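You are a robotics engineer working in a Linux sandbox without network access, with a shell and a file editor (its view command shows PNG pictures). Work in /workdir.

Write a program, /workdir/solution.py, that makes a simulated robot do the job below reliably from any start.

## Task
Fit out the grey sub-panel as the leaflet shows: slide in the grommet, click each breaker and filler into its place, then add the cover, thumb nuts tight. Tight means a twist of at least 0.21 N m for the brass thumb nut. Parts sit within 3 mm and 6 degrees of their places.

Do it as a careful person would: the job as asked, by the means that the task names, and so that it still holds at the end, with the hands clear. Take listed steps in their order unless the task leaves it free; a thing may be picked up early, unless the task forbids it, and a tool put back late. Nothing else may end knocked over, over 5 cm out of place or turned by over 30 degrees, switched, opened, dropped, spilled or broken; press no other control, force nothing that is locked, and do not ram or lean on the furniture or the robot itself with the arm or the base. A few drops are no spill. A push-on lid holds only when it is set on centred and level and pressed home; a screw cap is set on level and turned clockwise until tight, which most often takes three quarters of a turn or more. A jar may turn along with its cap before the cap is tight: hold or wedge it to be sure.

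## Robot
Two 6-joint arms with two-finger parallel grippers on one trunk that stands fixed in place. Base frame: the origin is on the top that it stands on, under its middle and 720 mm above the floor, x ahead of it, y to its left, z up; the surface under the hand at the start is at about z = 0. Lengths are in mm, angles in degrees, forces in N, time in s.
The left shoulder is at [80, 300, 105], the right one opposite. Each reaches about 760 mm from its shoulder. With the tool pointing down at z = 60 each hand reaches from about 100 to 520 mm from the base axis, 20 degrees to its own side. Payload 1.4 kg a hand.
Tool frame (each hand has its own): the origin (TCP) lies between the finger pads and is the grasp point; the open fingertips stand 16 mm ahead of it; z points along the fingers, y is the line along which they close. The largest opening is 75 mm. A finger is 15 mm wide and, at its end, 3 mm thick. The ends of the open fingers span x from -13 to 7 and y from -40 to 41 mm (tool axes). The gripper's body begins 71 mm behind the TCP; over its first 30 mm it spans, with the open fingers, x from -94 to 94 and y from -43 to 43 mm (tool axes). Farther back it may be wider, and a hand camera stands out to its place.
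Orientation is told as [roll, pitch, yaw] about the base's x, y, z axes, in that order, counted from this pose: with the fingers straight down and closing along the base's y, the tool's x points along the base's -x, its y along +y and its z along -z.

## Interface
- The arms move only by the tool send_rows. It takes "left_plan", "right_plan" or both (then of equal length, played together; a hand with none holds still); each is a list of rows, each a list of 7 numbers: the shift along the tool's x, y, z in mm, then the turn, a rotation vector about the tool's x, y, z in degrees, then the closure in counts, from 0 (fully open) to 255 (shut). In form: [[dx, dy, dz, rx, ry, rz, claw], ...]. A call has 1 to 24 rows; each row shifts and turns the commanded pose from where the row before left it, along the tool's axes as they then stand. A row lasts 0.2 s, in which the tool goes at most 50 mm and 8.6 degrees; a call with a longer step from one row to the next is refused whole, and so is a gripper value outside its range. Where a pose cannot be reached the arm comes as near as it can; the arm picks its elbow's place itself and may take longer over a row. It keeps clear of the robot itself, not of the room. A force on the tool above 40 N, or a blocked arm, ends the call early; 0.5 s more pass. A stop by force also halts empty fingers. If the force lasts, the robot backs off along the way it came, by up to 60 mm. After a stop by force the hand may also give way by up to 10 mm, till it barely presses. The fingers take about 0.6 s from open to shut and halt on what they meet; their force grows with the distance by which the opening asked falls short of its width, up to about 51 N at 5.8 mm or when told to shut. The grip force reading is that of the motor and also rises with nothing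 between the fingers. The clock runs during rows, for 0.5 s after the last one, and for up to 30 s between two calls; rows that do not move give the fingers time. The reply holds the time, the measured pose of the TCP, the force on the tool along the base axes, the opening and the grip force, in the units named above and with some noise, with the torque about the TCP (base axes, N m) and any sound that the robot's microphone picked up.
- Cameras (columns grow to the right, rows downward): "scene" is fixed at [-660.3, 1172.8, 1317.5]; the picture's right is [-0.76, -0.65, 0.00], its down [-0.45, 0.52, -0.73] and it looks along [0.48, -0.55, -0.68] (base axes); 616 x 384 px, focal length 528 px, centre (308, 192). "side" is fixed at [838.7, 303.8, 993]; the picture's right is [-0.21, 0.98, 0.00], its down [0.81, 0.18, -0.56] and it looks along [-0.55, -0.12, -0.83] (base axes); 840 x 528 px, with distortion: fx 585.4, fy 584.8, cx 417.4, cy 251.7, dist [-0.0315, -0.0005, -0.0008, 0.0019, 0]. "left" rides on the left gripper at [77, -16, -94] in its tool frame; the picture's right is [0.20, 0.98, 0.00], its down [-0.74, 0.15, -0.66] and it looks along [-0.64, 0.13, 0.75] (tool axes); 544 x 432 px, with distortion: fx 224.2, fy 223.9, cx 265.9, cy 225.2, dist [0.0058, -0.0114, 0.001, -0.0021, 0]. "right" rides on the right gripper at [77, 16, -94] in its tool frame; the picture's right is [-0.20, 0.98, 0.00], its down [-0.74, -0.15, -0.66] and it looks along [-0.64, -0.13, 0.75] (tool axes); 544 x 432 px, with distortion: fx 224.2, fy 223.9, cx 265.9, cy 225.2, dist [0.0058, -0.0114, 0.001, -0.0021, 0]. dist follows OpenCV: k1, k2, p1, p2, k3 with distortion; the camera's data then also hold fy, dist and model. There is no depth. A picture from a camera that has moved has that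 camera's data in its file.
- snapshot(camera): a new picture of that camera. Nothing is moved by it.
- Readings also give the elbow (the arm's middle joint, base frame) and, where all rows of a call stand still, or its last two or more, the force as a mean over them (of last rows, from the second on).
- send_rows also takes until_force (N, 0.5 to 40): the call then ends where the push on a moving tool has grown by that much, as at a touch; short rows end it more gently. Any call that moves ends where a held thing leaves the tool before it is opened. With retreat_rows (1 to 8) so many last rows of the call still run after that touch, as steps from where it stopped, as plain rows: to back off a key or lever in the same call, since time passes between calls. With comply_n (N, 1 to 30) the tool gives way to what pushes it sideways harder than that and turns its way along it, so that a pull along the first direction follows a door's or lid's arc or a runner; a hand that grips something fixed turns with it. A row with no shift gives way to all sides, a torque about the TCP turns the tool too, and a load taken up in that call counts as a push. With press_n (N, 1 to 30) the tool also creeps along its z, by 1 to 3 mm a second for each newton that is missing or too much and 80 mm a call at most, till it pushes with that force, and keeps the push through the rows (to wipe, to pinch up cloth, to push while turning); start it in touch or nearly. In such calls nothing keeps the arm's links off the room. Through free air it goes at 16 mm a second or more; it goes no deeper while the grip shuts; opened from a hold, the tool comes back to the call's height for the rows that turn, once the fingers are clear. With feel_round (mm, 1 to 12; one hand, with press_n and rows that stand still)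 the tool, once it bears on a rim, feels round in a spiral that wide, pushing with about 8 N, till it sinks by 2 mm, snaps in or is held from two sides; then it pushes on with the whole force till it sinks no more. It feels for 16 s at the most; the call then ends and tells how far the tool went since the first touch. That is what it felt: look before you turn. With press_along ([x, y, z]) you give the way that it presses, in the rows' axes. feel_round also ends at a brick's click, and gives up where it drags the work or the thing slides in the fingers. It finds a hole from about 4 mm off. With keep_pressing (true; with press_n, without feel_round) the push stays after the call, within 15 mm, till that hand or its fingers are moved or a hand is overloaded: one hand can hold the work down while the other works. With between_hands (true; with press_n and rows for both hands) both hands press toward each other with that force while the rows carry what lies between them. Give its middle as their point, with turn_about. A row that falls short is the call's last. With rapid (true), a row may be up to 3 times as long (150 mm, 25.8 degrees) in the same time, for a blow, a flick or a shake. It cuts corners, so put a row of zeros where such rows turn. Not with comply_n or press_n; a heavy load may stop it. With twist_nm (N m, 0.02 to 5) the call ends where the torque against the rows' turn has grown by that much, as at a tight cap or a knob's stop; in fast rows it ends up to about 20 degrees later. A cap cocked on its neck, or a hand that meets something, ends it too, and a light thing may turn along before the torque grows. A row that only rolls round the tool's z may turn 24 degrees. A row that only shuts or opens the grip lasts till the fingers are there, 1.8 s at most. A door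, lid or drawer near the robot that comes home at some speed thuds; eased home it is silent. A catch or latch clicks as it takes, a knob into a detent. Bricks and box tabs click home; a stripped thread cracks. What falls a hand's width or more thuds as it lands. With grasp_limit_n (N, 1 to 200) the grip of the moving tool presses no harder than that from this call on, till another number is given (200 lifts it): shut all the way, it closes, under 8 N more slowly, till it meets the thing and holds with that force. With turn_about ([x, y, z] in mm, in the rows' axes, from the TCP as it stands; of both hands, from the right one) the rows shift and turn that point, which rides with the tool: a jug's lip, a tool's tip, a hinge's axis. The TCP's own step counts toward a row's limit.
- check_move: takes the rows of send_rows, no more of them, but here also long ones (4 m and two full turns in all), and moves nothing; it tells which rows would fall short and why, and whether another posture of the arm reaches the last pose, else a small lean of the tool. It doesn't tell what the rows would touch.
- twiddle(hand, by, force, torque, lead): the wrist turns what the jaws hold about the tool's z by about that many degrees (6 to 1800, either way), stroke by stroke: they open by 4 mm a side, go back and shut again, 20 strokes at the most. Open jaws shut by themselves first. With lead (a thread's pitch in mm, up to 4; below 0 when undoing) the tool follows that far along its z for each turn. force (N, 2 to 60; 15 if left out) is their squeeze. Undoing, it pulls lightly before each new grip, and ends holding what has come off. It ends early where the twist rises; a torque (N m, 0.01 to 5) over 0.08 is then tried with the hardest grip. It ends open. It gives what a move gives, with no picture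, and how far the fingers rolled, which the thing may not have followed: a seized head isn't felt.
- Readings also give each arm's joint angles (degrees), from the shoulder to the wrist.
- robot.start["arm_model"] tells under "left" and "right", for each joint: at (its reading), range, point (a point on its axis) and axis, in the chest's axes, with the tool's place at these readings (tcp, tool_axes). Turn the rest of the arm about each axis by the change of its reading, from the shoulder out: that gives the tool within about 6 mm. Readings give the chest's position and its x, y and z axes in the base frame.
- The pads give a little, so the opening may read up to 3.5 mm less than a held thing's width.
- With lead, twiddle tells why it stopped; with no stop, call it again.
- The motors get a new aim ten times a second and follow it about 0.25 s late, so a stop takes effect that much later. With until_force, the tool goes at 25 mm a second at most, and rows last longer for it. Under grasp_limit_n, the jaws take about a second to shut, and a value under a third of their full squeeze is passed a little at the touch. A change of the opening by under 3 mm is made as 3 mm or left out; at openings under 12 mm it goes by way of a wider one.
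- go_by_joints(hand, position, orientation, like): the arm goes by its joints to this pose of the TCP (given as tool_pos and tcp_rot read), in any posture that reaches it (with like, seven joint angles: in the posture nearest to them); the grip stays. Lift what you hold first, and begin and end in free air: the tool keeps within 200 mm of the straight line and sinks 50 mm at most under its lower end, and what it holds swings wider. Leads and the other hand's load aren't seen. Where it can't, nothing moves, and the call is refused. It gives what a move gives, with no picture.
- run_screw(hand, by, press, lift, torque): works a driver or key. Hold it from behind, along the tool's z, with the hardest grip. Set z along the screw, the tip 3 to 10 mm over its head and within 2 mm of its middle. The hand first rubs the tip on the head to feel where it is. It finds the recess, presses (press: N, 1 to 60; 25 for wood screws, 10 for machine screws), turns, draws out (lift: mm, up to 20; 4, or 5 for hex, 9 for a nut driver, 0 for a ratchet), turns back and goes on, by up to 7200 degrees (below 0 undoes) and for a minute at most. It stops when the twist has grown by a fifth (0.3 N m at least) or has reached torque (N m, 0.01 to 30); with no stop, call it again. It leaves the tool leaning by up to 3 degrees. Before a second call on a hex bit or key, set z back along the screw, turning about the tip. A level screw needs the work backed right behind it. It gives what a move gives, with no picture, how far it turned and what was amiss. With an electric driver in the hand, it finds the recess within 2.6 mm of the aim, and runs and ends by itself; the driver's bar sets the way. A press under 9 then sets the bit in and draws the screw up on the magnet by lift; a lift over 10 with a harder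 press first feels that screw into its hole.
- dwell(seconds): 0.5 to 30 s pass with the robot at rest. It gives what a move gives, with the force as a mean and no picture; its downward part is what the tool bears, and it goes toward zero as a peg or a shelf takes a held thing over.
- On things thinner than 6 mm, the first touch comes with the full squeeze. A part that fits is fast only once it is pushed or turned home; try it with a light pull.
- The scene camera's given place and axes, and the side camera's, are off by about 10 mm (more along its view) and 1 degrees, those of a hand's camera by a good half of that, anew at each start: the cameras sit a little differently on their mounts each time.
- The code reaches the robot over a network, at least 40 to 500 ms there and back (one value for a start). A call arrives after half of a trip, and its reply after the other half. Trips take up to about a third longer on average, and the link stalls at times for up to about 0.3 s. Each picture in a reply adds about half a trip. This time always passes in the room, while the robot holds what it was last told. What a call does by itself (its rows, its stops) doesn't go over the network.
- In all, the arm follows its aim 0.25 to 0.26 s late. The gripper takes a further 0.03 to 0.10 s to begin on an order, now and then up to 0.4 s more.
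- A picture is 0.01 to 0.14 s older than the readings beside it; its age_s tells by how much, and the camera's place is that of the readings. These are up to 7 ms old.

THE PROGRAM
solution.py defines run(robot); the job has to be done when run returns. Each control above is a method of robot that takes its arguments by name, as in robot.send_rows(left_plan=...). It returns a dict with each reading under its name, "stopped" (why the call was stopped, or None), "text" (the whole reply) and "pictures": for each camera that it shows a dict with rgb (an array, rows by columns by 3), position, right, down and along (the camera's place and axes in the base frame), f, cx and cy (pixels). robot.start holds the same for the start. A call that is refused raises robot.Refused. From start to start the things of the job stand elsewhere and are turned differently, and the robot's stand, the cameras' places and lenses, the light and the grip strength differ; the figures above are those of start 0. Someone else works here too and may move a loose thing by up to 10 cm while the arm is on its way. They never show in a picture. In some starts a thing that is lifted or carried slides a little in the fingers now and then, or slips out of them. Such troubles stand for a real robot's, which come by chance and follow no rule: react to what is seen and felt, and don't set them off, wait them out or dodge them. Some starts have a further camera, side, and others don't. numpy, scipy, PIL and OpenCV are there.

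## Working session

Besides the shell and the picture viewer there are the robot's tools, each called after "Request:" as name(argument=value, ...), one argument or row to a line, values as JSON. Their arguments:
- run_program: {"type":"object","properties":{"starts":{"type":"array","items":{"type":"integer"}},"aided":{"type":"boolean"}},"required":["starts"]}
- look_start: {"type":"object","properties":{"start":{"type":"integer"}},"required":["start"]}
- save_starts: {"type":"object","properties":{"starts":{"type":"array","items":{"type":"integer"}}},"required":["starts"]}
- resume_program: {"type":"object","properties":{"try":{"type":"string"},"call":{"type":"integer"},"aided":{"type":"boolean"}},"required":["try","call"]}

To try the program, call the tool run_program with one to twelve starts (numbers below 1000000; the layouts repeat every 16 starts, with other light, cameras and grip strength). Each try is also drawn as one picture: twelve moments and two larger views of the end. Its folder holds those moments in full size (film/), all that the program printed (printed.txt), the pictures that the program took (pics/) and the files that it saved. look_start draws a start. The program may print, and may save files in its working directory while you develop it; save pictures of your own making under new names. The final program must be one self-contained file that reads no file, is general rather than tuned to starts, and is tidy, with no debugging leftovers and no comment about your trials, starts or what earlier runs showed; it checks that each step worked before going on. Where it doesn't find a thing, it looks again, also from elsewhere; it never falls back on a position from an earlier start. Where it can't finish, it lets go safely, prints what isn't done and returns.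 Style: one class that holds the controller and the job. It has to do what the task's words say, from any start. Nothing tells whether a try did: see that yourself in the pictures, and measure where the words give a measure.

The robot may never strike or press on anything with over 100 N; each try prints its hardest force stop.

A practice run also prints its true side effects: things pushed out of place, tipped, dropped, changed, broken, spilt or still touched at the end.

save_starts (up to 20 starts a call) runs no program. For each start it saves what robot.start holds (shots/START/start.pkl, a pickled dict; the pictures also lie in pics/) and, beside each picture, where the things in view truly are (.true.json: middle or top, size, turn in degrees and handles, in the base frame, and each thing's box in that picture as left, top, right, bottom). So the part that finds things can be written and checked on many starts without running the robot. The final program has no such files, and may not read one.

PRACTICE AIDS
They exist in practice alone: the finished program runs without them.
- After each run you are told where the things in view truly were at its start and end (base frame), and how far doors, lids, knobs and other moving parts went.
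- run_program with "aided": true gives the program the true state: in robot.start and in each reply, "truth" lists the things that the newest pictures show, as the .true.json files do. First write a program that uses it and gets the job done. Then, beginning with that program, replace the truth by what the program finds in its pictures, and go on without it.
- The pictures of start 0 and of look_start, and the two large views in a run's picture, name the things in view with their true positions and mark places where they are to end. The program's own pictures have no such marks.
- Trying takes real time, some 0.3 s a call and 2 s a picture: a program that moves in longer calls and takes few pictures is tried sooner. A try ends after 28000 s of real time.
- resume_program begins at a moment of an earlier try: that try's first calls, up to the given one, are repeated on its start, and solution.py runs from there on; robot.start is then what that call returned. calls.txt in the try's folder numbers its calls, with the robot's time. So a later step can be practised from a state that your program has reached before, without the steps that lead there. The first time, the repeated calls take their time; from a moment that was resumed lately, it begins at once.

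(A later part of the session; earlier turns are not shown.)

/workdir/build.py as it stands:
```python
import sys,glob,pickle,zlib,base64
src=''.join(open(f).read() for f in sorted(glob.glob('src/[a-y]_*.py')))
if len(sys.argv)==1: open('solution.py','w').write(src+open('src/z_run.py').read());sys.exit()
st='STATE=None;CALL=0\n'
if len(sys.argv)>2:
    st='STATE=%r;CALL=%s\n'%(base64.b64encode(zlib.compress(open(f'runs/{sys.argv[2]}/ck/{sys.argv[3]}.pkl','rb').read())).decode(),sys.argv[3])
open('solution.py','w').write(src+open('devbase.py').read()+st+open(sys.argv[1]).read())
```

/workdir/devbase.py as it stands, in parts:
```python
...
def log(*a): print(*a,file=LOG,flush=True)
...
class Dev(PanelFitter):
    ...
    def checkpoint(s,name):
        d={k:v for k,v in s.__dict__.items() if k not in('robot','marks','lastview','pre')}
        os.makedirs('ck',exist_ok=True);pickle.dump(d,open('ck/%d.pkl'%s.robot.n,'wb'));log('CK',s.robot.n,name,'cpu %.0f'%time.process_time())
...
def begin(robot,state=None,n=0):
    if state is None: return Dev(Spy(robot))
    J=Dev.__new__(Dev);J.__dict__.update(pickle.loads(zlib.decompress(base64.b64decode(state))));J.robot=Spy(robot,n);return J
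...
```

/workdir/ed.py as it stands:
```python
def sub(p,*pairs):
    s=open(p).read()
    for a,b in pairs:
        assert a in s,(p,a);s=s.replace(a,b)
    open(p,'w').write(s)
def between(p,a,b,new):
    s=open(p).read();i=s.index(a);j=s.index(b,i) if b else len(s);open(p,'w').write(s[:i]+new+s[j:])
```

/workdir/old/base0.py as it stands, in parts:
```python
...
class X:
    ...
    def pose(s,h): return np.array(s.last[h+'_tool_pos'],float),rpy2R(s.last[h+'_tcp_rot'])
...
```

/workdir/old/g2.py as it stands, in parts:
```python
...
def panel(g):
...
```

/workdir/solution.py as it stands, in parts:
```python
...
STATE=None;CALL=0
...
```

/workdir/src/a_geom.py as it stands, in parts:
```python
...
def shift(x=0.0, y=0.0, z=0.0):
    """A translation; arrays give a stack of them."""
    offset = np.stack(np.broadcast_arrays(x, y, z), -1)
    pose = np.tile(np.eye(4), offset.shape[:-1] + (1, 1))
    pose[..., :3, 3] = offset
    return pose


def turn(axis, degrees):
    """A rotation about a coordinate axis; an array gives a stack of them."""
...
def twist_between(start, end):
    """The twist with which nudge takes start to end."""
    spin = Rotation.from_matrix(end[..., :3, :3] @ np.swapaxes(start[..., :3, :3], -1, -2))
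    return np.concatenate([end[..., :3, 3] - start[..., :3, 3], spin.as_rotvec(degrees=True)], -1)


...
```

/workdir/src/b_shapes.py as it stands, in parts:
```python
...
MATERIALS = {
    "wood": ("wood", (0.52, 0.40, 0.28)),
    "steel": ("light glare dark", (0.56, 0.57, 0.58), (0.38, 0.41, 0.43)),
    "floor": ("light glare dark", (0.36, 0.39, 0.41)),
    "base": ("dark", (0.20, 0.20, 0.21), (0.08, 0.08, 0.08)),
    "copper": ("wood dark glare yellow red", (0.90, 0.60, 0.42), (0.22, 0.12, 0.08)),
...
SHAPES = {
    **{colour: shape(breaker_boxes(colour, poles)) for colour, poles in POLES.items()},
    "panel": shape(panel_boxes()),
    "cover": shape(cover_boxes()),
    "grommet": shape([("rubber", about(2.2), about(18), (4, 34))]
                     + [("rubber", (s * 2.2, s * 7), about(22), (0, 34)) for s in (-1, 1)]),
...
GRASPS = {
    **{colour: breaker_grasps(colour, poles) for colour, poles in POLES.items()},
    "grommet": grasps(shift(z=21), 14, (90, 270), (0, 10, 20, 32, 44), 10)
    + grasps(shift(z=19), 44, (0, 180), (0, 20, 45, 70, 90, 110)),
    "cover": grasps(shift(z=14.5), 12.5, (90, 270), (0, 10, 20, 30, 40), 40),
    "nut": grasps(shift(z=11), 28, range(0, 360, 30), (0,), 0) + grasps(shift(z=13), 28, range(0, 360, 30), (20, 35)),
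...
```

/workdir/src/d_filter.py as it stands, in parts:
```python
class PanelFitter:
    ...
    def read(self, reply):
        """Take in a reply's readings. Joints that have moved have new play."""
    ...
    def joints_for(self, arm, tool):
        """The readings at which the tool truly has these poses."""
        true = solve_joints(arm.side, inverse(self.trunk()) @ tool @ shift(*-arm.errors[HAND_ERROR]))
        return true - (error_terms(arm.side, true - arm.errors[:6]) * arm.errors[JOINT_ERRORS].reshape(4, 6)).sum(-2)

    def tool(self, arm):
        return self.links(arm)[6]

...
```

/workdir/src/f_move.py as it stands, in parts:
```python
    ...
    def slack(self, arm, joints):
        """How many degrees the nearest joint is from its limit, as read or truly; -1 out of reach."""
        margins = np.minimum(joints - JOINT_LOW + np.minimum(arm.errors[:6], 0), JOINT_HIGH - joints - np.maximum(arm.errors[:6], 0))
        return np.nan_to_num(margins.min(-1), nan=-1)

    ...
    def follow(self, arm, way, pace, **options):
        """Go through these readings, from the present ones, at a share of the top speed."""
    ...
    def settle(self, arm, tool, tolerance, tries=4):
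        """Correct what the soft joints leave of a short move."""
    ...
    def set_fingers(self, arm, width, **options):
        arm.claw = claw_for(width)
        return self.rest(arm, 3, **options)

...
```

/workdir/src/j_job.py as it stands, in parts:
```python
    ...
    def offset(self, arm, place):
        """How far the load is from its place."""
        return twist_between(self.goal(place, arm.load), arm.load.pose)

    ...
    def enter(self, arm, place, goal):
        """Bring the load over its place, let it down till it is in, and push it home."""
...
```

```bash
cd /workdir; ls runs | tr '\n' ' '; grep -l "enter nut" runs/*/log.txt; f=$(grep -l "enter nut" runs/*/log.txt | tail -1); grep -n "CK" $f; grep -A45 "enter nut" $f | cut -c1-420 | head -70
```

```text
002_start1 003_start4 004_start4 005_start10 005_start5 006_start0 006_start1 006_start11 006_start12 006_start15 006_start2 006_start6 006_start9 007_start0 007_start10 008_start0 009_start0 009_start10 010_start0 010_start10 010_start12 010_start5 011_start1 011_start11 011_start13 011_start14 011_start2 011_start3 011_start4 011_start5 011_start6 011_start7 011_start8 011_start9 runs/010_start0/log.txt
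runs/010_start10/log.txt
36:CK 34 part 0 cpu 4
37:CK 34 take cover78 left tilt 0 w 12 at [ 317.  635.    0.    0.    0. -103.] -> [299.2 334.9  55.6   0.    0.   -1.2] last True cost 8 cpu 7
51:CK 43 enter cover cam -1 cpu 7
72:CK 54 part 1 cpu 8
73:CK 54 take nut114 left tilt 0 w 28 at [ 99.  555.9   0.    0.    0.  116. ] -> [301.3 437.8  58.1   0.    0.  178.8] last True cost 9 cpu 9
90:CK 64 enter nut cam -1 cpu 9
111:CK 76 part 2 cpu 10
112:CK 76 take nut111 left tilt 35 w 28 at [270. 821.   0.   0.   0. -59.] -> [ 280.6  585.6    0.     0.     0.  -126.9] last False cost 20 cpu 10
142:CK 95 take nut126 left tilt 0 w 28 at [ 278.   587.5    0.     0.     0.  -127. ] -> [297.2 232.6  58.1   0.    0.   -1.1] last True cost 9 cpu 11
156:CK 104 enter nut cam 1 cpu 12
CK 64 enter nut cam -1 cpu 9
  #65 send l 10  t139 F[0.4, 0.9, -0.6] M[0.0, -0.03, -0.02] w26.9 
  #66 look l pFalse pan72:0.40/0.4 cov120:0.84/1.2
     load True 0.73 0.77 [ 0.44 -1.03 -0.73 -5.07 -2.79  0.02] [ 1.16  0.11  0.7  -0.02  5.89  0.01]
  #67 send l 4  t142 F[0.5, 0.5, -0.4] M[0.01, 0.0, -0.02] w26.9 
     miss [-0.1  -0.74  3.18 -0.19 -0.1  -0.12]
  #68 look l pFalse pan72:0.42/2.1 cov120:0.83/0.8
     load True 0.86 0.86 [ 0.1  -0.38  0.22 -1.26 -0.68 -0.01] [-0.02  0.08 -0.01 -0.02 -0.    0.01]
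  #69 send l 2  t143 F[-0.5, -0.2, -0.7] M[0.01, -0.02, 0.0] w26.9 
     miss [-0.12  0.08  0.27 -0.13 -0.26  0.08]
     == settle [-0.02  0.02 22.26 -0.13 -0.26 -0.  ]
  #70 send l 9 {'press_n': 4} t146 F[1.7, 2.2, 3.3] M[-0.04, 0.01, 0.04] w26.9 
     == press [ 0.61  1.11  6.78  0.16 -0.76 -0.  ]
  #71 twid l 0 {'hand': 'left', 'by': 1800, 'force': 15, 'torque': 0.3, 'lead': 1.0} t216 F[0.6, -0.6, -0.4] M[-0.03, -0.02, 0.0] w74.5 fingers rolled: 740.0 strokes: 5
  #72 twid l 0 {'hand': 'left', 'by': 1800, 'force': 15, 'torque': 0.3, 'lead': 1.0} t287 F[0.4, 0.4, -0.2] M[0.0, 0.01, -0.01] w75.1 fingers rolled: 530.0 strokes: 4
  #73 send l 4 {'press_n': 2} t290 F[0.2, -0.3, 4.4] M[-0.05, -0.01, 0.02] w26.2 
     == press [-0.04  2.92  2.37 10.54  4.29 -0.03]
  #74 send l 3  t291 F[0.5, -0.3, 0.8] M[0.01, 0.01, 0.0] w38.4 
  #75 send l 7  t294 F[0.0, 0.1, -0.1] M[0.04, -0.03, 0.0] w38.4 
     miss [-1.53  0.78 -4.58 -0.18  0.46 -0.04]
  #76 look l pTrue pan72:0.61/0.9 nut123:0.64/1.3 cov120:0.84/0.6 lea117:0.97/10.2!
CK 76 part 2 cpu 10
CK 76 take nut111 left tilt 35 w 28 at [270. 821.   0.   0.   0. -59.] -> [ 280.6  585.6    0.     0.     0.  -126.9] last False cost 20 cpu 10
  #77 send r 13  t298 F[0.9, 0.0, 0.1] M[0.0, 0.03, 0.01] w75.1 
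  #78 send l 21  t303 F[0.2, -0.6, 0.6] M[0.0, 0.02, 0.01] w50.3 
  #79 look l pNone nut111:0.80/14.2
  #80 send l 3  t305 F[-0.3, -2.0, 0.2] M[-0.02, 0.03, -0.05] w50.3 
     miss [ 0.36  0.57 -0.09  0.07 -0.35 -0.08]
  #81 send l 5 {'until_force': 25} t307 F[-1.3, -1.4, 0.4] M[-0.02, -0.02, -0.02] w50.3 
     miss [-0.62 -0.67  0.54 -0.11  0.2   0.3 ]
  #82 look l pNone nut111:0.47/1.7!
  #83 send l 2  t309 F[1.6, 5.4, 0.3] M[-0.04, 0.02, -0.02] w50.3 
     miss [-0.69  2.48  0.46  0.07  0.1  -0.  ]
  #84 send l 2  t310 F[0.3, 1.3, 1.3] M[-0.01, -0.05, -0.01] w50.3 
     miss [ 1.33  0.56 -1.72  0.07  0.1  -0.2 ]
  #85 send l 2  t312 F[0.6, 1.3, 0.4] M[-0.05, 0.06, 0.0] w50.3 
     miss [-1.27  0.61 -1.74 -0.1   0.01  0.18]
  #86 send l 3  t313 F[0.2, 2.3, 0.5] M[-0.03, 0.04, 0.0] w26.9 
  #87 send l 5  t315 F[-0.4, -0.4, -2.1] M[0.0, -0.02, -0.01] w26.9 
     miss [-0.6  -3.28 -6.49 -1.04  0.57 -0.01]
  #88 send l 12  t318 F[0.2, 0.3, -0.3] M[0.07, 0.0, 0.04] w26.9 
  #89 look l pNone pan72:0.61/2.0 nut123:0.67/2.9 cov120:0.00/0.0!
     load False 0.13 0.05 [ 0.69 -0.08  0.47 -0.25 -2.25 -0.02] [0. 0. 0. 0. 0. 0.]
  #90 send l 5  t320 F[-0.3, -0.2, 0.0] M[-0.04, 0.02, 0.0] w26.9 
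     miss [ 0.67 -1.38  4.07  0.2  -0.09 -0.24]
  #91 send l 2  t322 F[-0.8, 0.0, 0.4] M[0.02, -0.02, -0.03] w26.9 
--
CK 104 enter nut cam 1 cpu 12
  #105 send l 24  t352 F[0.5, -0.7, -0.2] M[-0.07, -0.05, -0.02] w26.9 
  #106 send l 12  t355 F[-2.0, 1.0, -1.2] M[-0.02, -0.03, -0.03] w26.9 
  #107 look l pFalse pan72:0.29/3.2 cov120:0.88/1.1 red108:0.82/2.8 whi93:0.77/9.5 blu105:0.80/1.0 lea117:1.00/12.0!
     load True 0.68 0.71 [ -0.14   3.07 -10.82   6.88  -0.07  -0.03] [ 3.01 -0.13 10.83  0.03  6.88 -0.  ]
  #108 send l 5  t358 F[0.9, -0.4, -0.5] M[-0.01, 0.03, 0.0] w26.9 
     miss [ 0.02  0.25 -0.24  0.41 -0.25  0.05]
  #109 look l pFalse pan72:0.28/0.9 cov120:0.94/0.3 red108:0.88/1.9 blu105:0.80/1.0! whi93:0.78/1.0 lea117:0.78/12.6!
     load True 0.83 0.83 [ 0.03 -0.65 -1.26  0.82 -0.01  0.01] [-0.49  0.04  1.31 -0.    0.83 -0.01]
  #110 send l 2  t360 F[1.4, -0.6, -1.1] M[-0.01, -0.01, 0.04] w26.9 
     miss [ 0.1  -0.04  0.28  0.28  0.08  0.05]
     == settle [ 0.06  0.12 22.27  0.28  0.08  0.  ]
  #111 send l 9 {'press_n': 4} t362 F[1.4, -0.5, 3.3] M[0.06, 0.03, 0.02] w26.9 
     == press [ 0.16  0.48  6.81  0.19 -0.43  0.  ]
  #112 twid l 0 {'hand': 'left', 'by': 1800, 'force': 15, 'torque': 0.3, 'lead': 1.0} t422 F[0.0, -0.5, 0.3] M[0.0, 0.0, -0.01] w74.8 fingers rolled: 296.0 strokes: 3
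  #113 twid l 0 {'hand': 'left', 'by': 1800, 'force': 15, 'torque': 0.3, 'lead': 1.0} t510 F[0.2, -0.6, 0.7] M[-0.01, -0.01, -0.02] w74.8 fingers rolled: 730.0 strokes: 5
  #114 send l 4 {'press_n': 2} t512 F[1.8, -0.7, 3.5] M[0.17, 0.32, 0.06] w26.2 
     == press [ 1.01 -2.46 -0.19 -0.4  -3.49 -0.01]
  #115 send l 3  t514 F[1.2, -0.1, 0.2] M[-0.05, -0.01, 0.0] w38.4 
  #116 send l 7  t516 F[0.1, 1.1, -0.3] M[0.02, -0.01, -0.01] w38.4 
     miss [-1.05 -0.22 -3.24  0.14  0.22 -0.03]
  #117 look l pFalse pan72:0.40/2.8 cov120:0.88/0.6 nut129:0.68/2.3 yel90:0.81/3.9 whi93:0.77/0.8 lea117:0.90/12.5! gre81:0.69/7.2 red108:0.89/1.0
```

```bash
cd /workdir; ls runs/010_start10 runs/010_start0; cat runs/010_start10/printed.txt | head -40; grep -n "CK" runs/010_start0/log.txt; grep -A14 "enter nut" runs/010_start0/log.txt | cut -c1-300; python3 - <<'E'
import pickle,zlib
pre,name,pic,tr=pickle.loads(zlib.decompress(open('runs/010_start10/lk/117.pkl','rb').read()))
T=tr['things'] if isinstance(tr,dict) else tr
print(type(tr), tr.keys() if isinstance(tr,dict) else '')
for t in T:
    if 'nut' in t['name'] or 'cover' in t['name']: print(t)
E
```

```text
runs/010_start0:
calls.txt
ck
film
film.png
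lk
log.txt
ov
pics
printed.txt
solution.py

runs/010_start10:
calls.txt
ck
film
film.png
lk
log.txt
ov
pics
printed.txt
solution.py
39:CK 37 part 0 cpu 5
40:CK 37 take cover75 left tilt 0 w 12 at [289. 421.   0.   0.   0.  97.] -> [299.2 135.5  55.6   0.    0.   -1.2] last True cost 8 cpu 7
54:CK 46 enter cover cam 1 cpu 7
79:CK 59 part 1 cpu 9
80:CK 59 take nut111 left tilt 0 w 28 at [ 509.   405.1    0.     0.     0.  -110. ] -> [301.3 238.6  58.1   0.    0.  178.8] last True cost 9 cpu 9
86:CK 63 take nut111 left tilt 0 w 28 at [ 509.   405.1    0.     0.     0.  -110. ] -> [301.3 238.6  58.1   0.    0.  178.8] last True cost 9 cpu 10
104:CK 74 enter nut cam -0 cpu 10
127:CK 87 part 2 cpu 12
128:CK 87 take nut108 left tilt 0 w 28 at [536.3 488.9   0.    0.    0.  -58. ] -> [297.3  32.5  58.1   0.    0.   -1.2] last True cost 14 cpu 12
146:CK 98 enter nut cam 1 cpu 13
CK 74 enter nut cam -0 cpu 10
  #75 send l 11  t140 F[1.2, 0.0, 0.2] M[0.0, 0.0, 0.0] w27.0 
  #76 look l pFalse pan69:0.31/3.2 cov117:0.77/0.7 gre78:0.75/1.5
     load False 0.19 0.02 [-9.46 -5.25 -5.3  -1.39  2.51  0.01] [0. 0. 0. 0. 0. 0.]
  #77 send l 3  t142 F[1.1, 0.2, -0.2] M[0.04, 0.02, 0.01] w27.0 
     miss [-0.91 -0.34  0.33 -0.16 -0.06 -0.03]
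  #78 look l pFalse pan69:0.46/0.4 cov117:0.77/0.7 gre78:0.77/0.5 lea114:1.00/8.4!
     load False 0.14 0.39 [-0.11 -0.    1.03 -0.5   0.9   0.  ] [0. 0. 0. 0. 0. 0.]
  #79 send l 2  t143 F[0.5, -0.3, 0.9] M[0.05, 0.02, 0.01] w27.0 
     miss [ 0.59 -0.55  1.83 -0.13 -0.3   0.  ]
  #80 send l 2  t144 F[-0.2, 0.4, 0.2] M[-0.01, 0.01, 0.01] w27.0 
     miss [-0.67  0.09 -0.51 -0.14 -0.08 -0.  ]
     == settle [-0.64  0.05 21.49 -0.14 -0.08 -0.  ]
  #81 send l 9 {'press_n': 4} t146 F[1.2, -0.7, 5.9] M[0.04, -0.03, 0.01] w27.0 
     == press [-0.78 -0.27 16.31 -0.09 -0.16 -0.  ]
--
CK 98 enter nut cam 1 cpu 13
  #99 send l 24  t222 F[0.6, -0.4, -0.1] M[-0.01, 0.03, 0.02] w27.1 
  #100 look l pFalse pan69:0.42/1.1 cov117:0.80/0.9 yel99:0.90/6.4 yel81:0.91/7.3 gre78:0.79/0.9 lea114:0.92/13.7! blu93:0.88/8.4
     load True 0.72 0.72 [ 0.12  0.05  0.38  2.7   4.38 -0.05] [-0.06  0.1  -0.41 -0.02  5.19  0.  ]
  #101 send l 3  t224 F[2.0, -1.9, 1.0] M[0.05, 0.01, -0.08] w27.1 
     miss [ 0.72 -0.52 -3.14  0.42  0.34  0.31]
  #102 look l pFalse pan69:0.39/3.7 cov117:0.72/0.8 yel99:0.78/1.0 yel81:0.78/0.3 gre78:0.83/0.8 lea114:0.91/14.1! blu93:0.72/1.3
     load True 0.78 0.78 [-0.43  0.33  0.49  0.73  1.2   0.01] [-0.02  0.08 -0.01 -0.01 -0.   -0.  ]
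  #103 send l 2  t225 F[0.3, -0.3, -1.3] M[-0.01, 0.01, 0.01] w27.1 
     miss [-0.04 -0.2   0.79  0.11 -0.04 -0.1 ]
     == settle [-0.03 -0.17 22.79  0.11 -0.04 -0.  ]
  #104 send l 9 {'press_n': 4} t228 F[2.4, -2.5, 4.2] M[0.04, 0.01, 0.0] w27.1 
     == press [ 0.14 -0.46  5.96 -0.18 -0.33 -0.  ]
  #105 twid l 0 {'hand': 'left', 'by': 1800, 'force': 15, 'torque': 0.3, 'lead': 1.0} t289 F[0.1, -0.8, -0.1] M[-0.05, 0.0, 0.02] w75.0 fingers rolled: 140.0 strokes: 4
  #106 twid l 0 {'hand': 'left', 'by': 1800, 'force': 15, 'torque': 0.3, 'lead': 1.0} t368 F[0.6, 0.4, -0.9] M[0.01, 0.03, 0.01] w74.8 fingers rolled: 59.0 strokes: 3
<class 'list'> 
{'name': 'grey panel cover', 'centre': [295.0, 340.0, 69.0], 'size': [250.0, 216.0, 26.0], 'yaw': -90.0, 'tilt': 0, 'foot_top_z': [56.0, 82.0]}
{'name': 'brass thumb nut', 'centre': [295.0, 237.0, 71.0], 'size': [28.0, 28.0, 18.0], 'yaw': 50.0, 'tilt': 0, 'foot_top_z': [62.0, 80.0]}
{'name': 'brass thumb nut', 'centre': [295.0, 443.0, 71.0], 'size': [28.0, 28.0, 18.0], 'yaw': 6.0, 'tilt': 0, 'foot_top_z': [62.0, 80.0]}
```

```bash
cd /workdir; cat > x3.py <<'E'
def nutinfo(J):
    r=J.robot.snapshot(camera='scene');T=r['truth']
    log('     nuts',[(t['centre'],t['yaw'],t['tilt']) for t in T if 'nut' in t['name'] and abs(t['centre'][0]-295)<10])
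def run(robot):
    J=begin(robot,STATE,CALL)
    try:
        arm=[a for a in J.arms if a.load][0];place=J.place
        J.enter(arm,place,J.goal_now)
        nutinfo(J)
        axis=J.panel.pose@place.pose;h=J.offset(arm,place)[Z];hold=GRASPS['nut'][0].tool
        def tools(yaws,h): return axis@shift(z=h)@turn(Z,yaws)@hold
        yaws=np.arange(360,-361,-4.);ok=J.slack(arm,J.joints_for(arm,tools(yaws,h)))>3
        now=twist_between(tools(0.,h),J.tool(arm))[5];i=np.abs(yaws-now).argmin();log(now,ok[i])
        lo=i
        while ok[lo-1]: lo-=1
        hi=i
        while ok[hi+1]: hi+=1
        log('range',yaws[lo],yaws[hi],now)
        start=i
        for k in range(24):
            way=J.joints_for(arm,tools(yaws[start:hi+1][::-2][::-1],h))
            o=dict(press_n=3) if k<2 else {}
            r=J.follow(arm,list(way[1:]),1.1,twist_nm=0.2,**o)
            w=twist_between(tools(yaws[hi],h),J.tool(arm));log('     end',w,r['stopped'],r[arm.name+'_grasp_force']);nutinfo(J)
            if r['stopped']: break
            if k<2: h+=w[2]
            h-=0.5
            arm.load=None;J.set_fingers(arm,42)
            J.follow(arm,list(J.joints_for(arm,tools(yaws[lo:hi+1][::2][::-1],h))[1:]),1.1)
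            log('     back',twist_between(tools(yaws[lo],h),J.tool(arm)))
            J.settle(arm,tools(yaws[lo],h),1.5,2)
            J.set_fingers(arm,0);log('     shut',twist_between(tools(yaws[lo],h),J.tool(arm)));start=lo
        J.checkpoint('tight')
    except Exception: log(traceback.format_exc());print('failed')
E
python3 build.py x3.py 010_start10 64
```

```text
(no output)
```

Request:
resume_program(
  try="010_start10",
  call=64,
  aided=true,
)

```text
start 10: the program ran to its end; ended at 140 s after 2 calls; force stops 0; side effects: sp nut1 is still touched; picture: runs/012_start10/film.png
truly, at the start (base frame, mm): black cable grommet middle [111.0, 674.0, 17.0], turned -161.0 degrees; grey panel cover middle [317.0, 635.0, 13.0], turned 167.0 degrees; green double breaker middle [360.0, 105.0, 25.0], turned 168.0 degrees; yellow single breaker middle [353.0, -38.0, 12.0], turned 11.0 degrees; blue single breaker middle [516.0, 51.0, 12.0], turned -166.0 degrees; yellow single breaker middle [271.0, 127.0, 12.0], turned -105.0 degrees; white blank filler middle [456.0, 222.0, 12.0], turned -44.0 degrees; blue single breaker middle [155.0, -17.0, 12.0], turned -30.0 degrees; white blank filler middle [287.0, -131.0, 12.0], turned 5.0 degrees; yellow single breaker middle [468.0, -47.0, 12.0], turned -123.0 degrees; blue single breaker middle [462.0, 355.0, 12.0], turned -157.0 degrees; red double breaker middle [108.0, 144.0, 25.0], turned -127.0 degrees; brass thumb nut middle [270.0, 821.0, 9.0], turned -59.0 degrees; brass thumb nut middle [99.0, 556.0, 9.0], turned 116.0 degrees; leaflet middle [619.0, 340.0, 133.0], turned -90.0 degrees; handle dome middle [330.0, -605.0, 16.0], turned -90.0 degrees
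truly, at the end (base frame, mm): black cable grommet middle [111.0, 674.0, 17.0], turned -161.0 degrees; grey panel cover middle [295.0, 340.0, 69.0], turned -90.0 degrees; green double breaker middle [360.0, 105.0, 25.0], turned 168.0 degrees; yellow single breaker middle [353.0, -38.0, 12.0], turned 11.0 degrees; blue single breaker middle [516.0, 51.0, 12.0], turned -166.0 degrees; yellow single breaker middle [271.0, 127.0, 12.0], turned -105.0 degrees; white blank filler middle [456.0, 222.0, 12.0], turned -44.0 degrees; blue single breaker middle [155.0, -17.0, 12.0], turned -30.0 degrees; white blank filler middle [287.0, -131.0, 12.0], turned 5.0 degrees; yellow single breaker middle [468.0, -47.0, 12.0], turned -123.0 degrees; blue single breaker middle [462.0, 355.0, 12.0], turned -157.0 degrees; red double breaker middle [108.0, 144.0, 25.0], turned -127.0 degrees; brass thumb nut middle [270.0, 821.0, 9.0], turned -59.0 degrees; brass thumb nut middle [295.0, 443.0, 106.0], turned 179.0 degrees; handle dome middle [245.0, -605.0, 16.0], turned -90.0 degrees; handle dome middle [330.0, -605.0, 16.0], turned -90.0 degrees
failed
```

```bash
cd /workdir; cat runs/012_start10/log.txt | tail -30
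```

```text
  #65 send l 10  t139 F[-1.2, -0.5, -1.4] M[-0.01, -0.06, 0.01] w26.9 
Traceback (most recent call last):
  File "solution.py", line 1547, in run
    J.enter(arm,place,J.goal_now)
    ~~~~~~~^^^^^^^^^^^^^^^^^^^^^^
  File "solution.py", line 1537, in _enter
    def _enter(s,arm,place,goal): s.goal_now=goal;s.checkpoint('enter %s cam %.0f'%(place.kind,(goal@inverse(arm.load.grip))[1,0]));return PanelFitter.enter(s,arm,place,goal)
                                                                                                                                           ~~~~~~~~~~~~~~~~~^^^^^^^^^^^^^^^^^^
  File "solution.py", line 1414, in enter
    self.bring(arm, aside @ goal, place.lift)
    ~~~~~~~~~~^^^^^^^^^^^^^^^^^^^^^^^^^^^^^^^
  File "solution.py", line 1357, in bring
    self.measure_load(self.look(arm))
                      ~~~~~~~~~^^^^^
  File "solution.py", line 1503, in look
    v=super().look(arm,*a,**k);s.dump(v);s.lastview=v;open('lk/%d.pkl'%s.robot.n,'wb').write(zlib.compress(pickle.dumps((s.pre,arm.name,v.lens,s.robot.last.get('truth'))),1))
  File "solution.py", line 1203, in look
    self.review(view)
    ~~~~~~~~~~~^^^^^^
  File "solution.py", line 1209, in review
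    found = None if thing is self.panel else self.track(view, thing)
                                             ~~~~~~~~~~^^^^^^^^^^^^^
  File "solution.py", line 861, in track
    self.count_sighting(thing, fit, cap)
    ~~~~~~~~~~~~~~~~~~~^^^^^^^^^^^^^^^^^
  File "solution.py", line 870, in count_sighting
    thing.votes += cap
    ^^^^^^^^^^^
AttributeError: 'types.SimpleNamespace' object has no attribute 'votes'
```

```bash
cd /workdir; python3 - <<'E'
from ed import *
sub('x3.py',("        arm=[a for a in J.arms if a.load][0];place=J.place\n","""        arm=[a for a in J.arms if a.load][0];place=J.place;J.working=arm
        for t in J.things+[arm.load]:
            t.votes=np.zeros(len(MATERIALS));t.sightings=5;t.misses=0;t.shape=SHAPES[t.kind];t.__dict__.setdefault('fitted',False);t.failures=[]
        J.missing=lambda:[];J.checkpoint=lambda n:log('CK',J.robot.n,n);J.pre=b'';J.checkpoint_look=lambda a:0
"""))
E
python3 build.py x3.py 010_start10 64
```

```text
(no output)
```

Request:
resume_program(
  try="010_start10",
  call=64,
  aided=true,
)

```text
start 10: the program ran to its end; ended at 140 s after 2 calls; force stops 0; side effects: sp nut1 is still touched; picture: runs/013_start10/film.png
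truly, at the start (base frame, mm): black cable grommet middle [111.0, 674.0, 17.0], turned -161.0 degrees; grey panel cover middle [317.0, 635.0, 13.0], turned 167.0 degrees; green double breaker middle [360.0, 105.0, 25.0], turned 168.0 degrees; yellow single breaker middle [353.0, -38.0, 12.0], turned 11.0 degrees; blue single breaker middle [516.0, 51.0, 12.0], turned -166.0 degrees; yellow single breaker middle [271.0, 127.0, 12.0], turned -105.0 degrees; white blank filler middle [456.0, 222.0, 12.0], turned -44.0 degrees; blue single breaker middle [155.0, -17.0, 12.0], turned -30.0 degrees; white blank filler middle [287.0, -131.0, 12.0], turned 5.0 degrees; yellow single breaker middle [468.0, -47.0, 12.0], turned -123.0 degrees; blue single breaker middle [462.0, 355.0, 12.0], turned -157.0 degrees; red double breaker middle [108.0, 144.0, 25.0], turned -127.0 degrees; brass thumb nut middle [270.0, 821.0, 9.0], turned -59.0 degrees; brass thumb nut middle [99.0, 556.0, 9.0], turned 116.0 degrees; leaflet middle [619.0, 340.0, 133.0], turned -90.0 degrees; handle dome middle [330.0, -605.0, 16.0], turned -90.0 degrees
truly, at the end (base frame, mm): black cable grommet middle [111.0, 674.0, 17.0], turned -161.0 degrees; grey panel cover middle [295.0, 340.0, 69.0], turned -90.0 degrees; green double breaker middle [360.0, 105.0, 25.0], turned 168.0 degrees; yellow single breaker middle [353.0, -38.0, 12.0], turned 11.0 degrees; blue single breaker middle [516.0, 51.0, 12.0], turned -166.0 degrees; yellow single breaker middle [271.0, 127.0, 12.0], turned -105.0 degrees; white blank filler middle [456.0, 222.0, 12.0], turned -44.0 degrees; blue single breaker middle [155.0, -17.0, 12.0], turned -30.0 degrees; white blank filler middle [287.0, -131.0, 12.0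], turned 5.0 degrees; yellow single breaker middle [468.0, -47.0, 12.0], turned -123.0 degrees; blue single breaker middle [462.0, 355.0, 12.0], turned -157.0 degrees; red double breaker middle [108.0, 144.0, 25.0], turned -127.0 degrees; brass thumb nut middle [270.0, 821.0, 9.0], turned -59.0 degrees; brass thumb nut middle [295.0, 443.0, 106.0], turned 179.0 degrees; handle dome middle [245.0, -605.0, 16.0], turned -90.0 degrees; handle dome middle [330.0, -605.0, 16.0], turned -90.0 degrees
failed
```

```bash
cd /workdir; cat runs/013_start10/log.txt | cut -c1-220 | head -150
```

```text
CK 64 enter nut cam -1
  #65 send l 10  t139 F[-1.2, -0.5, -1.4] M[-0.01, -0.06, 0.01] w26.9 
Traceback (most recent call last):
  File "solution.py", line 1550, in run
    J.enter(arm,place,J.goal_now)
    ~~~~~~~^^^^^^^^^^^^^^^^^^^^^^
  File "solution.py", line 1537, in _enter
    def _enter(s,arm,place,goal): s.goal_now=goal;s.checkpoint('enter %s cam %.0f'%(place.kind,(goal@inverse(arm.load.grip))[1,0]));return PanelFitter.enter(s,arm,place,goal)
                                                                                                                                           ~~~~~~~~~~~~~~~~~^^^^^^^^^^^^^^^^^^
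  File "solution.py", line 1414, in enter
    self.bring(arm, aside @ goal, place.lift)
    ~~~~~~~~~~^^^^^^^^^^^^^^^^^^^^^^^^^^^^^^^
  File "solution.py", line 1357, in bring
    self.measure_load(self.look(arm))
                      ~~~~~~~~~^^^^^
  File "solution.py", line 1503, in look
    v=super().look(arm,*a,**k);s.dump(v);s.lastview=v;open('lk/%d.pkl'%s.robot.n,'wb').write(zlib.compress(pickle.dumps((s.pre,arm.name,v.lens,s.robot.last.get('truth'))),1))
                                                      ~~~~^^^^^^^^^^^^^^^^^^^^^^^^^^^^
FileNotFoundError: [Errno 2] No such file or directory: 'lk/66.pkl'
```

```bash
cd /workdir; python3 - <<'E'
from ed import *
sub('x3.py',("J.checkpoint_look=lambda a:0\n","J.checkpoint_look=lambda a:0;os.makedirs('lk',exist_ok=True)\n"))
E
python3 build.py x3.py 010_start10 64
```

```text
(no output)
```

Request:
resume_program(
  try="010_start10",
  call=64,
  aided=true,
)

```text
start 10: the program ran to its end; ended at 333 s after 80 calls; force stops 0; side effects: sp nut1 is still touched; picture: runs/014_start10/film.png
truly, at the start (base frame, mm): black cable grommet middle [111.0, 674.0, 17.0], turned -161.0 degrees; grey panel cover middle [317.0, 635.0, 13.0], turned 167.0 degrees; green double breaker middle [360.0, 105.0, 25.0], turned 168.0 degrees; yellow single breaker middle [353.0, -38.0, 12.0], turned 11.0 degrees; blue single breaker middle [516.0, 51.0, 12.0], turned -166.0 degrees; yellow single breaker middle [271.0, 127.0, 12.0], turned -105.0 degrees; white blank filler middle [456.0, 222.0, 12.0], turned -44.0 degrees; blue single breaker middle [155.0, -17.0, 12.0], turned -30.0 degrees; white blank filler middle [287.0, -131.0, 12.0], turned 5.0 degrees; yellow single breaker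 middle [468.0, -47.0, 12.0], turned -123.0 degrees; blue single breaker middle [462.0, 355.0, 12.0], turned -157.0 degrees; red double breaker middle [108.0, 144.0, 25.0], turned -127.0 degrees; brass thumb nut middle [270.0, 821.0, 9.0], turned -59.0 degrees; brass thumb nut middle [99.0, 556.0, 9.0], turned 116.0 degrees; leaflet middle [619.0, 340.0, 133.0], turned -90.0 degrees; handle dome middle [330.0, -605.0, 16.0], turned -90.0 degrees
truly, at the end (base frame, mm): black cable grommet middle [111.0, 674.0, 17.0], turned -161.0 degrees; grey panel cover middle [295.0, 340.0, 69.0], turned -90.0 degrees; green double breaker middle [360.0, 105.0, 25.0], turned 168.0 degrees; yellow single breaker middle [353.0, -38.0, 12.0], turned 11.0 degrees; blue single breaker middle [516.0, 51.0, 12.0], turned -166.0 degrees; yellow single breaker middle [271.0, 127.0, 12.0], turned -105.0 degrees; white blank filler middle [456.0, 222.0, 12.0], turned -44.0 degrees; blue single breaker middle [155.0, -17.0, 12.0], turned -30.0 degrees; white blank filler middle [287.0, -131.0, 12.0], turned 5.0 degrees; yellow single breaker middle [468.0, -47.0, 12.0], turned -123.0 degrees; blue single breaker middle [462.0, 355.0, 12.0], turned -157.0 degrees; red double breaker middle [108.0, 144.0, 25.0], turned -127.0 degrees; brass thumb nut middle [270.0, 821.0, 9.0], turned -59.0 degrees; brass thumb nut middle [295.0, 443.0, 68.0], turned 179.0 degrees; handle dome middle [245.0, -605.0, 16.0], turned -90.0 degrees; handle dome middle [330.0, -605.0, 16.0], turned -90.0 degrees
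```

```bash
cd /workdir; cat runs/014_start10/log.txt | cut -c1-220 | grep -v miss | head -150
```

```text
CK 64 enter nut cam -1
  #65 send l 10  t139 F[-1.2, -0.5, -1.4] M[-0.01, -0.06, 0.01] w26.9 
  #66 look l pFalse pan72:0.38/0.3 cov120:0.86/1.2
     load True 1.00 1.0 [ 0.42 -1.19  0.29 -2.59 -1.39  0.03] [ 1.25  0.21 -0.3  -0.03  2.94 -0.  ]
  #67 send l 3  t141 F[0.5, 0.9, -0.4] M[-0.04, 0.02, -0.02] w26.9 
  #68 look l pFalse pan72:0.31/1.2 cov120:0.84/0.6
     load True 0.93 0.93 [-0.33  0.29 -0.39  0.32  0.21 -0.  ] [-0.    0.07  0.   -0.01 -0.   -0.  ]
  #69 send l 2  t143 F[-0.5, 1.5, 0.4] M[-0.01, -0.04, 0.01] w26.9 
     == settle [ 0.5   0.41 22.34  0.25 -0.09 -0.  ]
  #70 send l 9 {'press_n': 4} t146 F[1.0, 1.4, 4.0] M[-0.08, 0.08, 0.0] w26.9 
     == press [ 1.01  0.29  6.66  0.27 -0.52 -0.  ]
     nuts [([295.0, 443.0, 74.0], 179.0, 0)]
120.20813065728223 True
range 148.0 -88.0 120.20813065728223
  #72 send l 24 {'twist_nm': 0.2, 'press_n': 3} t153 F[2.5, -0.8, 3.9] M[-0.07, -0.02, 0.05] w26.9 
  #73 send l 4 {'twist_nm': 0.2, 'press_n': 3} t154 F[2.1, 1.0, 3.6] M[-0.14, 0.13, 0.02] w26.9 
     end [ 0.25  0.5  -0.84  0.5  -0.27  0.4 ] None 56.1
     nuts [([295.0, 443.0, 73.0], -29.0, 0)]
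  #75 send l 3  t156 F[0.7, 0.0, 0.5] M[0.02, 0.0, 0.01] w41.8 
  #76 send l 24  t162 F[-2.2, -1.4, -1.0] M[0.03, 0.0, -0.01] w41.8 
  #77 send l 7  t164 F[0.4, 0.5, 0.4] M[-0.04, 0.02, -0.04] w41.8 
     back [-0.11 -0.37 -2.09 -0.52  0.1   0.08]
  #78 send l 2  t165 F[0.3, 1.1, 0.1] M[-0.03, 0.02, -0.01] w41.8 
  #79 send l 3  t167 F[-0.1, 0.2, 0.4] M[-0.03, -0.03, -0.01] w26.9 
     shut [ 0.26  0.67 -0.45  0.11 -0.19  0.17]
  #80 send l 24 {'twist_nm': 0.2, 'press_n': 3} t173 F[1.1, 0.9, 4.4] M[-0.26, -0.07, 0.07] w26.9 
  #81 send l 7 {'twist_nm': 0.2, 'press_n': 3} t175 F[1.9, 0.4, 3.6] M[-0.19, 0.23, 0.05] w26.9 
     end [ 0.28  0.2  -1.5   0.5  -0.27  0.1 ] None 55.9
     nuts [([295.0, 443.0, 73.0], 95.0, 0)]
  #83 send l 3  t177 F[1.0, 0.4, -0.1] M[0.02, -0.01, 0.04] w41.8 
  #84 send l 24  t183 F[3.5, 1.4, 1.2] M[0.0, -0.03, 0.01] w41.8 
  #85 send l 7  t185 F[1.3, 0.5, -0.1] M[-0.03, -0.01, 0.0] w41.8 
     back [-0.21 -0.42 -5.94 -0.7   0.34 -0.61]
  #86 send l 2  t186 F[0.1, 0.4, -0.1] M[0.0, -0.04, -0.04] w41.8 
  #87 send l 2  t187 F[0.1, 0.6, -0.5] M[0.01, 0.0, 0.01] w41.8 
  #88 send l 3  t189 F[-0.2, 0.4, 0.7] M[-0.17, 0.05, 0.02] w26.5 
     shut [ 0.68  0.43  0.44  0.43 -0.05  0.28]
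  #89 send l 24 {'twist_nm': 0.2} t195 F[2.3, 0.4, 0.3] M[-0.04, 0.11, 0.03] w26.5 
  #90 send l 7 {'twist_nm': 0.2} t197 F[2.0, 0.7, 0.1] M[0.01, 0.03, 0.07] w26.5 
     end [ 0.33  0.85 -0.01 -0.09  0.01  0.19] None 56.1
     nuts [([295.0, 443.0, 72.0], -140.0, 0)]
  #92 send l 3  t199 F[0.2, 0.0, -0.4] M[-0.02, -0.03, 0.0] w42.5 
  #93 send l 24  t204 F[0.3, -0.4, -0.9] M[0.01, -0.03, 0.01] w42.5 
  #94 send l 7  t207 F[0.1, -0.5, 0.2] M[0.02, 0.04, -0.02] w42.5 
     back [ 1.09  1.3   0.54 -0.16 -0.25 -0.03]
  #95 send l 2  t208 F[1.4, 1.7, 0.9] M[-0.02, 0.01, -0.03] w42.5 
  #96 send l 2  t209 F[0.7, -0.3, 0.3] M[-0.04, 0.0, 0.01] w42.5 
  #97 send l 3  t211 F[-1.4, -0.8, -0.8] M[0.17, -0.12, 0.0] w26.2 
     shut [ 0.59  0.95  0.04  0.39 -0.13 -0.03]
  #98 send l 24 {'twist_nm': 0.2} t216 F[1.8, 0.8, 1.3] M[0.13, 0.03, 0.06] w26.2 
  #99 send l 7 {'twist_nm': 0.2} t219 F[1.8, 1.0, 0.8] M[-0.02, -0.14, 0.06] w26.2 
     end [ 0.53  0.32 -0.04  0.1   0.21  0.2 ] None 56.0
     nuts [([295.0, 443.0, 71.0], -15.0, 0)]
  #101 send l 3  t221 F[0.1, 0.5, -0.3] M[0.04, -0.01, 0.02] w42.2 
  #102 send l 24  t226 F[2.3, 1.5, 1.3] M[0.0, 0.03, -0.05] w42.2 
  #103 send l 7  t228 F[0.1, 0.5, -0.2] M[0.0, -0.01, -0.02] w42.2 
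     back [ 0.09 -0.06 -0.07 -0.45 -0.18 -0.22]
  #104 send l 3  t230 F[0.6, 1.7, 0.8] M[-0.32, 0.22, -0.01] w26.2 
     shut [ 1.    0.71 -0.16 -0.29 -0.29 -0.23]
  #105 send l 24 {'twist_nm': 0.2} t236 F[2.0, 1.7, 1.1] M[-0.07, -0.05, 0.03] w26.2 
  #106 send l 7 {'twist_nm': 0.2} t238 F[2.8, 1.3, 1.4] M[-0.12, 0.28, 0.05] w26.2 
     end [ 0.71 -0.19 -0.1   0.2  -0.28  0.39] None 55.9
     nuts [([295.0, 443.0, 71.0], 108.0, 0)]
  #108 send l 3  t240 F[1.0, -0.4, 1.4] M[0.0, -0.02, 0.02] w42.2 
  #109 send l 24  t246 F[2.4, 1.2, 1.1] M[0.04, -0.02, -0.02] w42.2 
  #110 send l 7  t248 F[-0.1, 1.8, 1.0] M[-0.01, 0.02, -0.02] w42.2 
     back [-2.45 -0.15 -0.35 -0.07  0.63  0.1 ]
  #111 send l 2  t249 F[-0.4, -0.6, -0.9] M[0.0, -0.01, 0.01] w42.2 
  #112 send l 3  t251 F[0.5, 1.3, -0.6] M[-0.01, 0.15, 0.03] w26.5 
     shut [ 0.3   1.07  0.45  0.42 -0.27  0.07]
  #113 send l 24 {'twist_nm': 0.2} t256 F[1.0, 0.3, 0.9] M[0.0, -0.06, 0.03] w26.2 
  #114 send l 7 {'twist_nm': 0.2} t258 F[-0.6, 0.9, 0.3] M[-0.03, -0.47, 0.02] w26.2 
     end [ 0.84 -0.29 -0.35  0.09  0.22  0.4 ] None 56.0
     nuts [([295.0, 443.0, 70.0], -129.0, 0)]
  #116 send l 3  t260 F[0.9, 0.6, -0.2] M[0.01, -0.01, 0.03] w42.2 
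  #117 send l 24  t266 F[-2.2, -1.3, -0.8] M[-0.03, -0.04, -0.04] w42.2 
  #118 send l 7  t268 F[0.2, -0.2, 1.8] M[0.0, 0.04, 0.02] w42.2 
     back [-1.58  0.88  0.5  -0.29  0.07 -0.02]
  #119 send l 2  t270 F[0.1, 0.0, 1.0] M[0.0, 0.02, 0.01] w42.2 
  #120 send l 3  t271 F[0.3, 0.7, 1.4] M[0.0, -0.04, -0.01] w26.5 
     shut [ 1.2   0.14  0.74  0.25 -0.16 -0.03]
  #121 send l 24 {'twist_nm': 0.2} t277 F[1.3, 0.2, 0.1] M[0.18, -0.16, 0.04] w26.5 
  #122 send l 7 {'twist_nm': 0.2} t279 F[-2.0, -0.4, -0.6] M[0.03, -0.35, 0.0] w26.5 
     end [ 0.35  1.12 -0.05  0.59  0.03  0.4 ] None 56.1
     nuts [([295.0, 443.0, 70.0], -6.0, 0)]
  #124 send l 3  t281 F[-0.3, 0.0, 0.0] M[0.02, 0.02, 0.05] w42.5 
  #125 send l 24  t286 F[-1.2, -0.9, -0.6] M[0.02, 0.0, -0.02] w42.5 
  #126 send l 7  t289 F[0.2, 0.7, 0.2] M[-0.02, -0.03, 0.01] w42.5 
     back [-0.18 -0.74 -0.49 -0.7  -0.02 -0.32]
  #127 send l 3  t290 F[0.3, 0.7, 1.5] M[0.07, -0.07, -0.08] w26.9 
     shut [ 1.02  0.32 -0.56 -0.29 -0.28 -0.23]
  #128 send l 24 {'twist_nm': 0.2} t296 F[2.2, 0.0, 0.1] M[0.11, 0.06, 0.05] w26.9 
  #129 send l 7 {'twist_nm': 0.2} t298 F[0.1, 0.9, -0.3] M[-0.01, -0.25, 0.02] w26.9 
     end [ 0.48  0.45 -0.66 -0.12  0.21  0.79] None 56.3
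     nuts [([295.0, 443.0, 69.0], 118.0, 0)]
  #131 send l 3  t300 F[1.0, 0.3, -0.6] M[0.05, -0.01, 0.02] w41.8 
  #132 send l 24  t306 F[0.4, 1.0, -1.4] M[0.0, 0.0, -0.02] w41.8 
  #133 send l 7  t308 F[-0.2, 1.1, -0.2] M[0.03, -0.04, -0.04] w41.8 
     back [-0.48 -1.17 -0.09 -0.35 -0.01 -0.22]
  #134 send l 3  t310 F[0.1, 1.2, -0.3] M[0.13, -0.1, 0.0] w26.9 
     shut [ 0.82  0.39 -0.26  0.06 -0.28 -0.13]
  #135 send l 24 {'twist_nm': 0.2} t315 F[4.0, -0.2, 0.5] M[0.12, 0.16, 0.06] w26.9 
  #136 send l 7 {'twist_nm': 0.2} t317 F[1.0, 1.5, 0.3] M[-0.04, -0.05, 0.02] w26.9 
     end [ 0.77 -0.58 -0.93 -0.01  0.02  0.39] None 55.7
     nuts [([295.0, 443.0, 68.0], -118.0, 0)]
  #138 send l 3  t319 F[0.4, 0.3, 0.4] M[0.03, -0.02, 0.03] w41.8 
  #139 send l 24  t325 F[0.0, -0.7, -0.1] M[0.0, -0.01, -0.05] w41.8 
  #140 send l 7  t327 F[0.8, -0.7, 1.4] M[0.02, 0.01, -0.01] w41.8 
     back [-1.16  0.15  0.89 -0.24  0.16 -0.12]
  #141 send l 2  t328 F[0.2, 0.0, -0.1] M[0.01, 0.02, 0.01] w41.8 
  #142 send l 3  t330 F[-0.5, -0.4, -0.1] M[0.08, -0.03, -0.01] w26.9 
     shut [ 0.62  0.56  0.74  0.42 -0.27 -0.13]
  #143 send l 24 {'twist_nm': 0.2} t333 F[0.4, 1.7, 0.4] M[0.12, -0.16, -0.14] w26.5 stopped in row 11 (left hand): the torque grew by the amount asked; the commanded pose is now the measured one
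     end [  0.82   0.65   0.6   -0.37  -0.1  168.23] stopped in row 11 (left hand): the torque grew by the amount asked; the commanded pose is now the measured one 56.0
     nuts [([295.0, 443.0, 68.0], 179.0, 0)]
CK 144 tight
```

```bash
cd /workdir; cat > solution.py <<'E'
def run(robot):
    f=open('log.txt','w')
    def nut():
        T=robot.snapshot(camera='scene')['truth'];return [(t['centre'][2],t['yaw']) for t in T if 'nut' in t['name'] and abs(t['centre'][0]-295)<10]
    def go(rows,**k):
        r=robot.send_rows(left_plan=rows,**k);extra=[l for l in r['text'].split('\n') if not l.startswith(('left','right','time_s','chest','truth'))]
        print(r['left_tcp_rot'],r['left_moment'],r['left_contact_force'],r['left_grip_width'],extra,nut(),file=f,flush=True)
    Z=[0,0,0,0,0,0,255]
    go([[0,0,0,0,0,8,255]]*6+[Z])
    for i in range(28): go([[0,0,0,0,0,2 if i<18 else 5,255],Z,Z])
E
```

```text
(no output)
```

Request:
resume_program(
  try="014_start10",
  call=142,
  aided=true,
)

```text
start 10: the program ran to its end; ended at 384 s after 58 calls; force stops 0; side effects: sp nut1 is still touched; picture: runs/015_start10/film.png
truly, at the start (base frame, mm): black cable grommet middle [111.0, 674.0, 17.0], turned -161.0 degrees; grey panel cover middle [317.0, 635.0, 13.0], turned 167.0 degrees; green double breaker middle [360.0, 105.0, 25.0], turned 168.0 degrees; yellow single breaker middle [353.0, -38.0, 12.0], turned 11.0 degrees; blue single breaker middle [516.0, 51.0, 12.0], turned -166.0 degrees; yellow single breaker middle [271.0, 127.0, 12.0], turned -105.0 degrees; white blank filler middle [456.0, 222.0, 12.0], turned -44.0 degrees; blue single breaker middle [155.0, -17.0, 12.0], turned -30.0 degrees; white blank filler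 middle [287.0, -131.0, 12.0], turned 5.0 degrees; yellow single breaker middle [468.0, -47.0, 12.0], turned -123.0 degrees; blue single breaker middle [462.0, 355.0, 12.0], turned -157.0 degrees; red double breaker middle [108.0, 144.0, 25.0], turned -127.0 degrees; brass thumb nut middle [270.0, 821.0, 9.0], turned -59.0 degrees; brass thumb nut middle [99.0, 556.0, 9.0], turned 116.0 degrees; leaflet middle [619.0, 340.0, 133.0], turned -90.0 degrees; handle dome middle [330.0, -605.0, 16.0], turned -90.0 degrees
truly, at the end (base frame, mm): black cable grommet middle [111.0, 674.0, 17.0], turned -161.0 degrees; grey panel cover middle [295.0, 340.0, 69.0], turned -90.0 degrees; green double breaker middle [360.0, 105.0, 25.0], turned 168.0 degrees; yellow single breaker middle [353.0, -38.0, 12.0], turned 11.0 degrees; blue single breaker middle [516.0, 51.0, 12.0], turned -166.0 degrees; yellow single breaker middle [271.0, 127.0, 12.0], turned -105.0 degrees; white blank filler middle [456.0, 222.0, 12.0], turned -44.0 degrees; blue single breaker middle [155.0, -17.0, 12.0], turned -30.0 degrees; white blank filler middle [287.0, -131.0, 12.0], turned 5.0 degrees; yellow single breaker middle [468.0, -47.0, 12.0], turned -123.0 degrees; blue single breaker middle [462.0, 355.0, 12.0], turned -157.0 degrees; red double breaker middle [108.0, 144.0, 25.0], turned -127.0 degrees; brass thumb nut middle [270.0, 821.0, 9.0], turned -59.0 degrees; brass thumb nut middle [295.0, 443.0, 68.0], turned 156.0 degrees; handle dome middle [245.0, -605.0, 16.0], turned -90.0 degrees; handle dome middle [330.0, -605.0, 16.0], turned -90.0 degrees
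```

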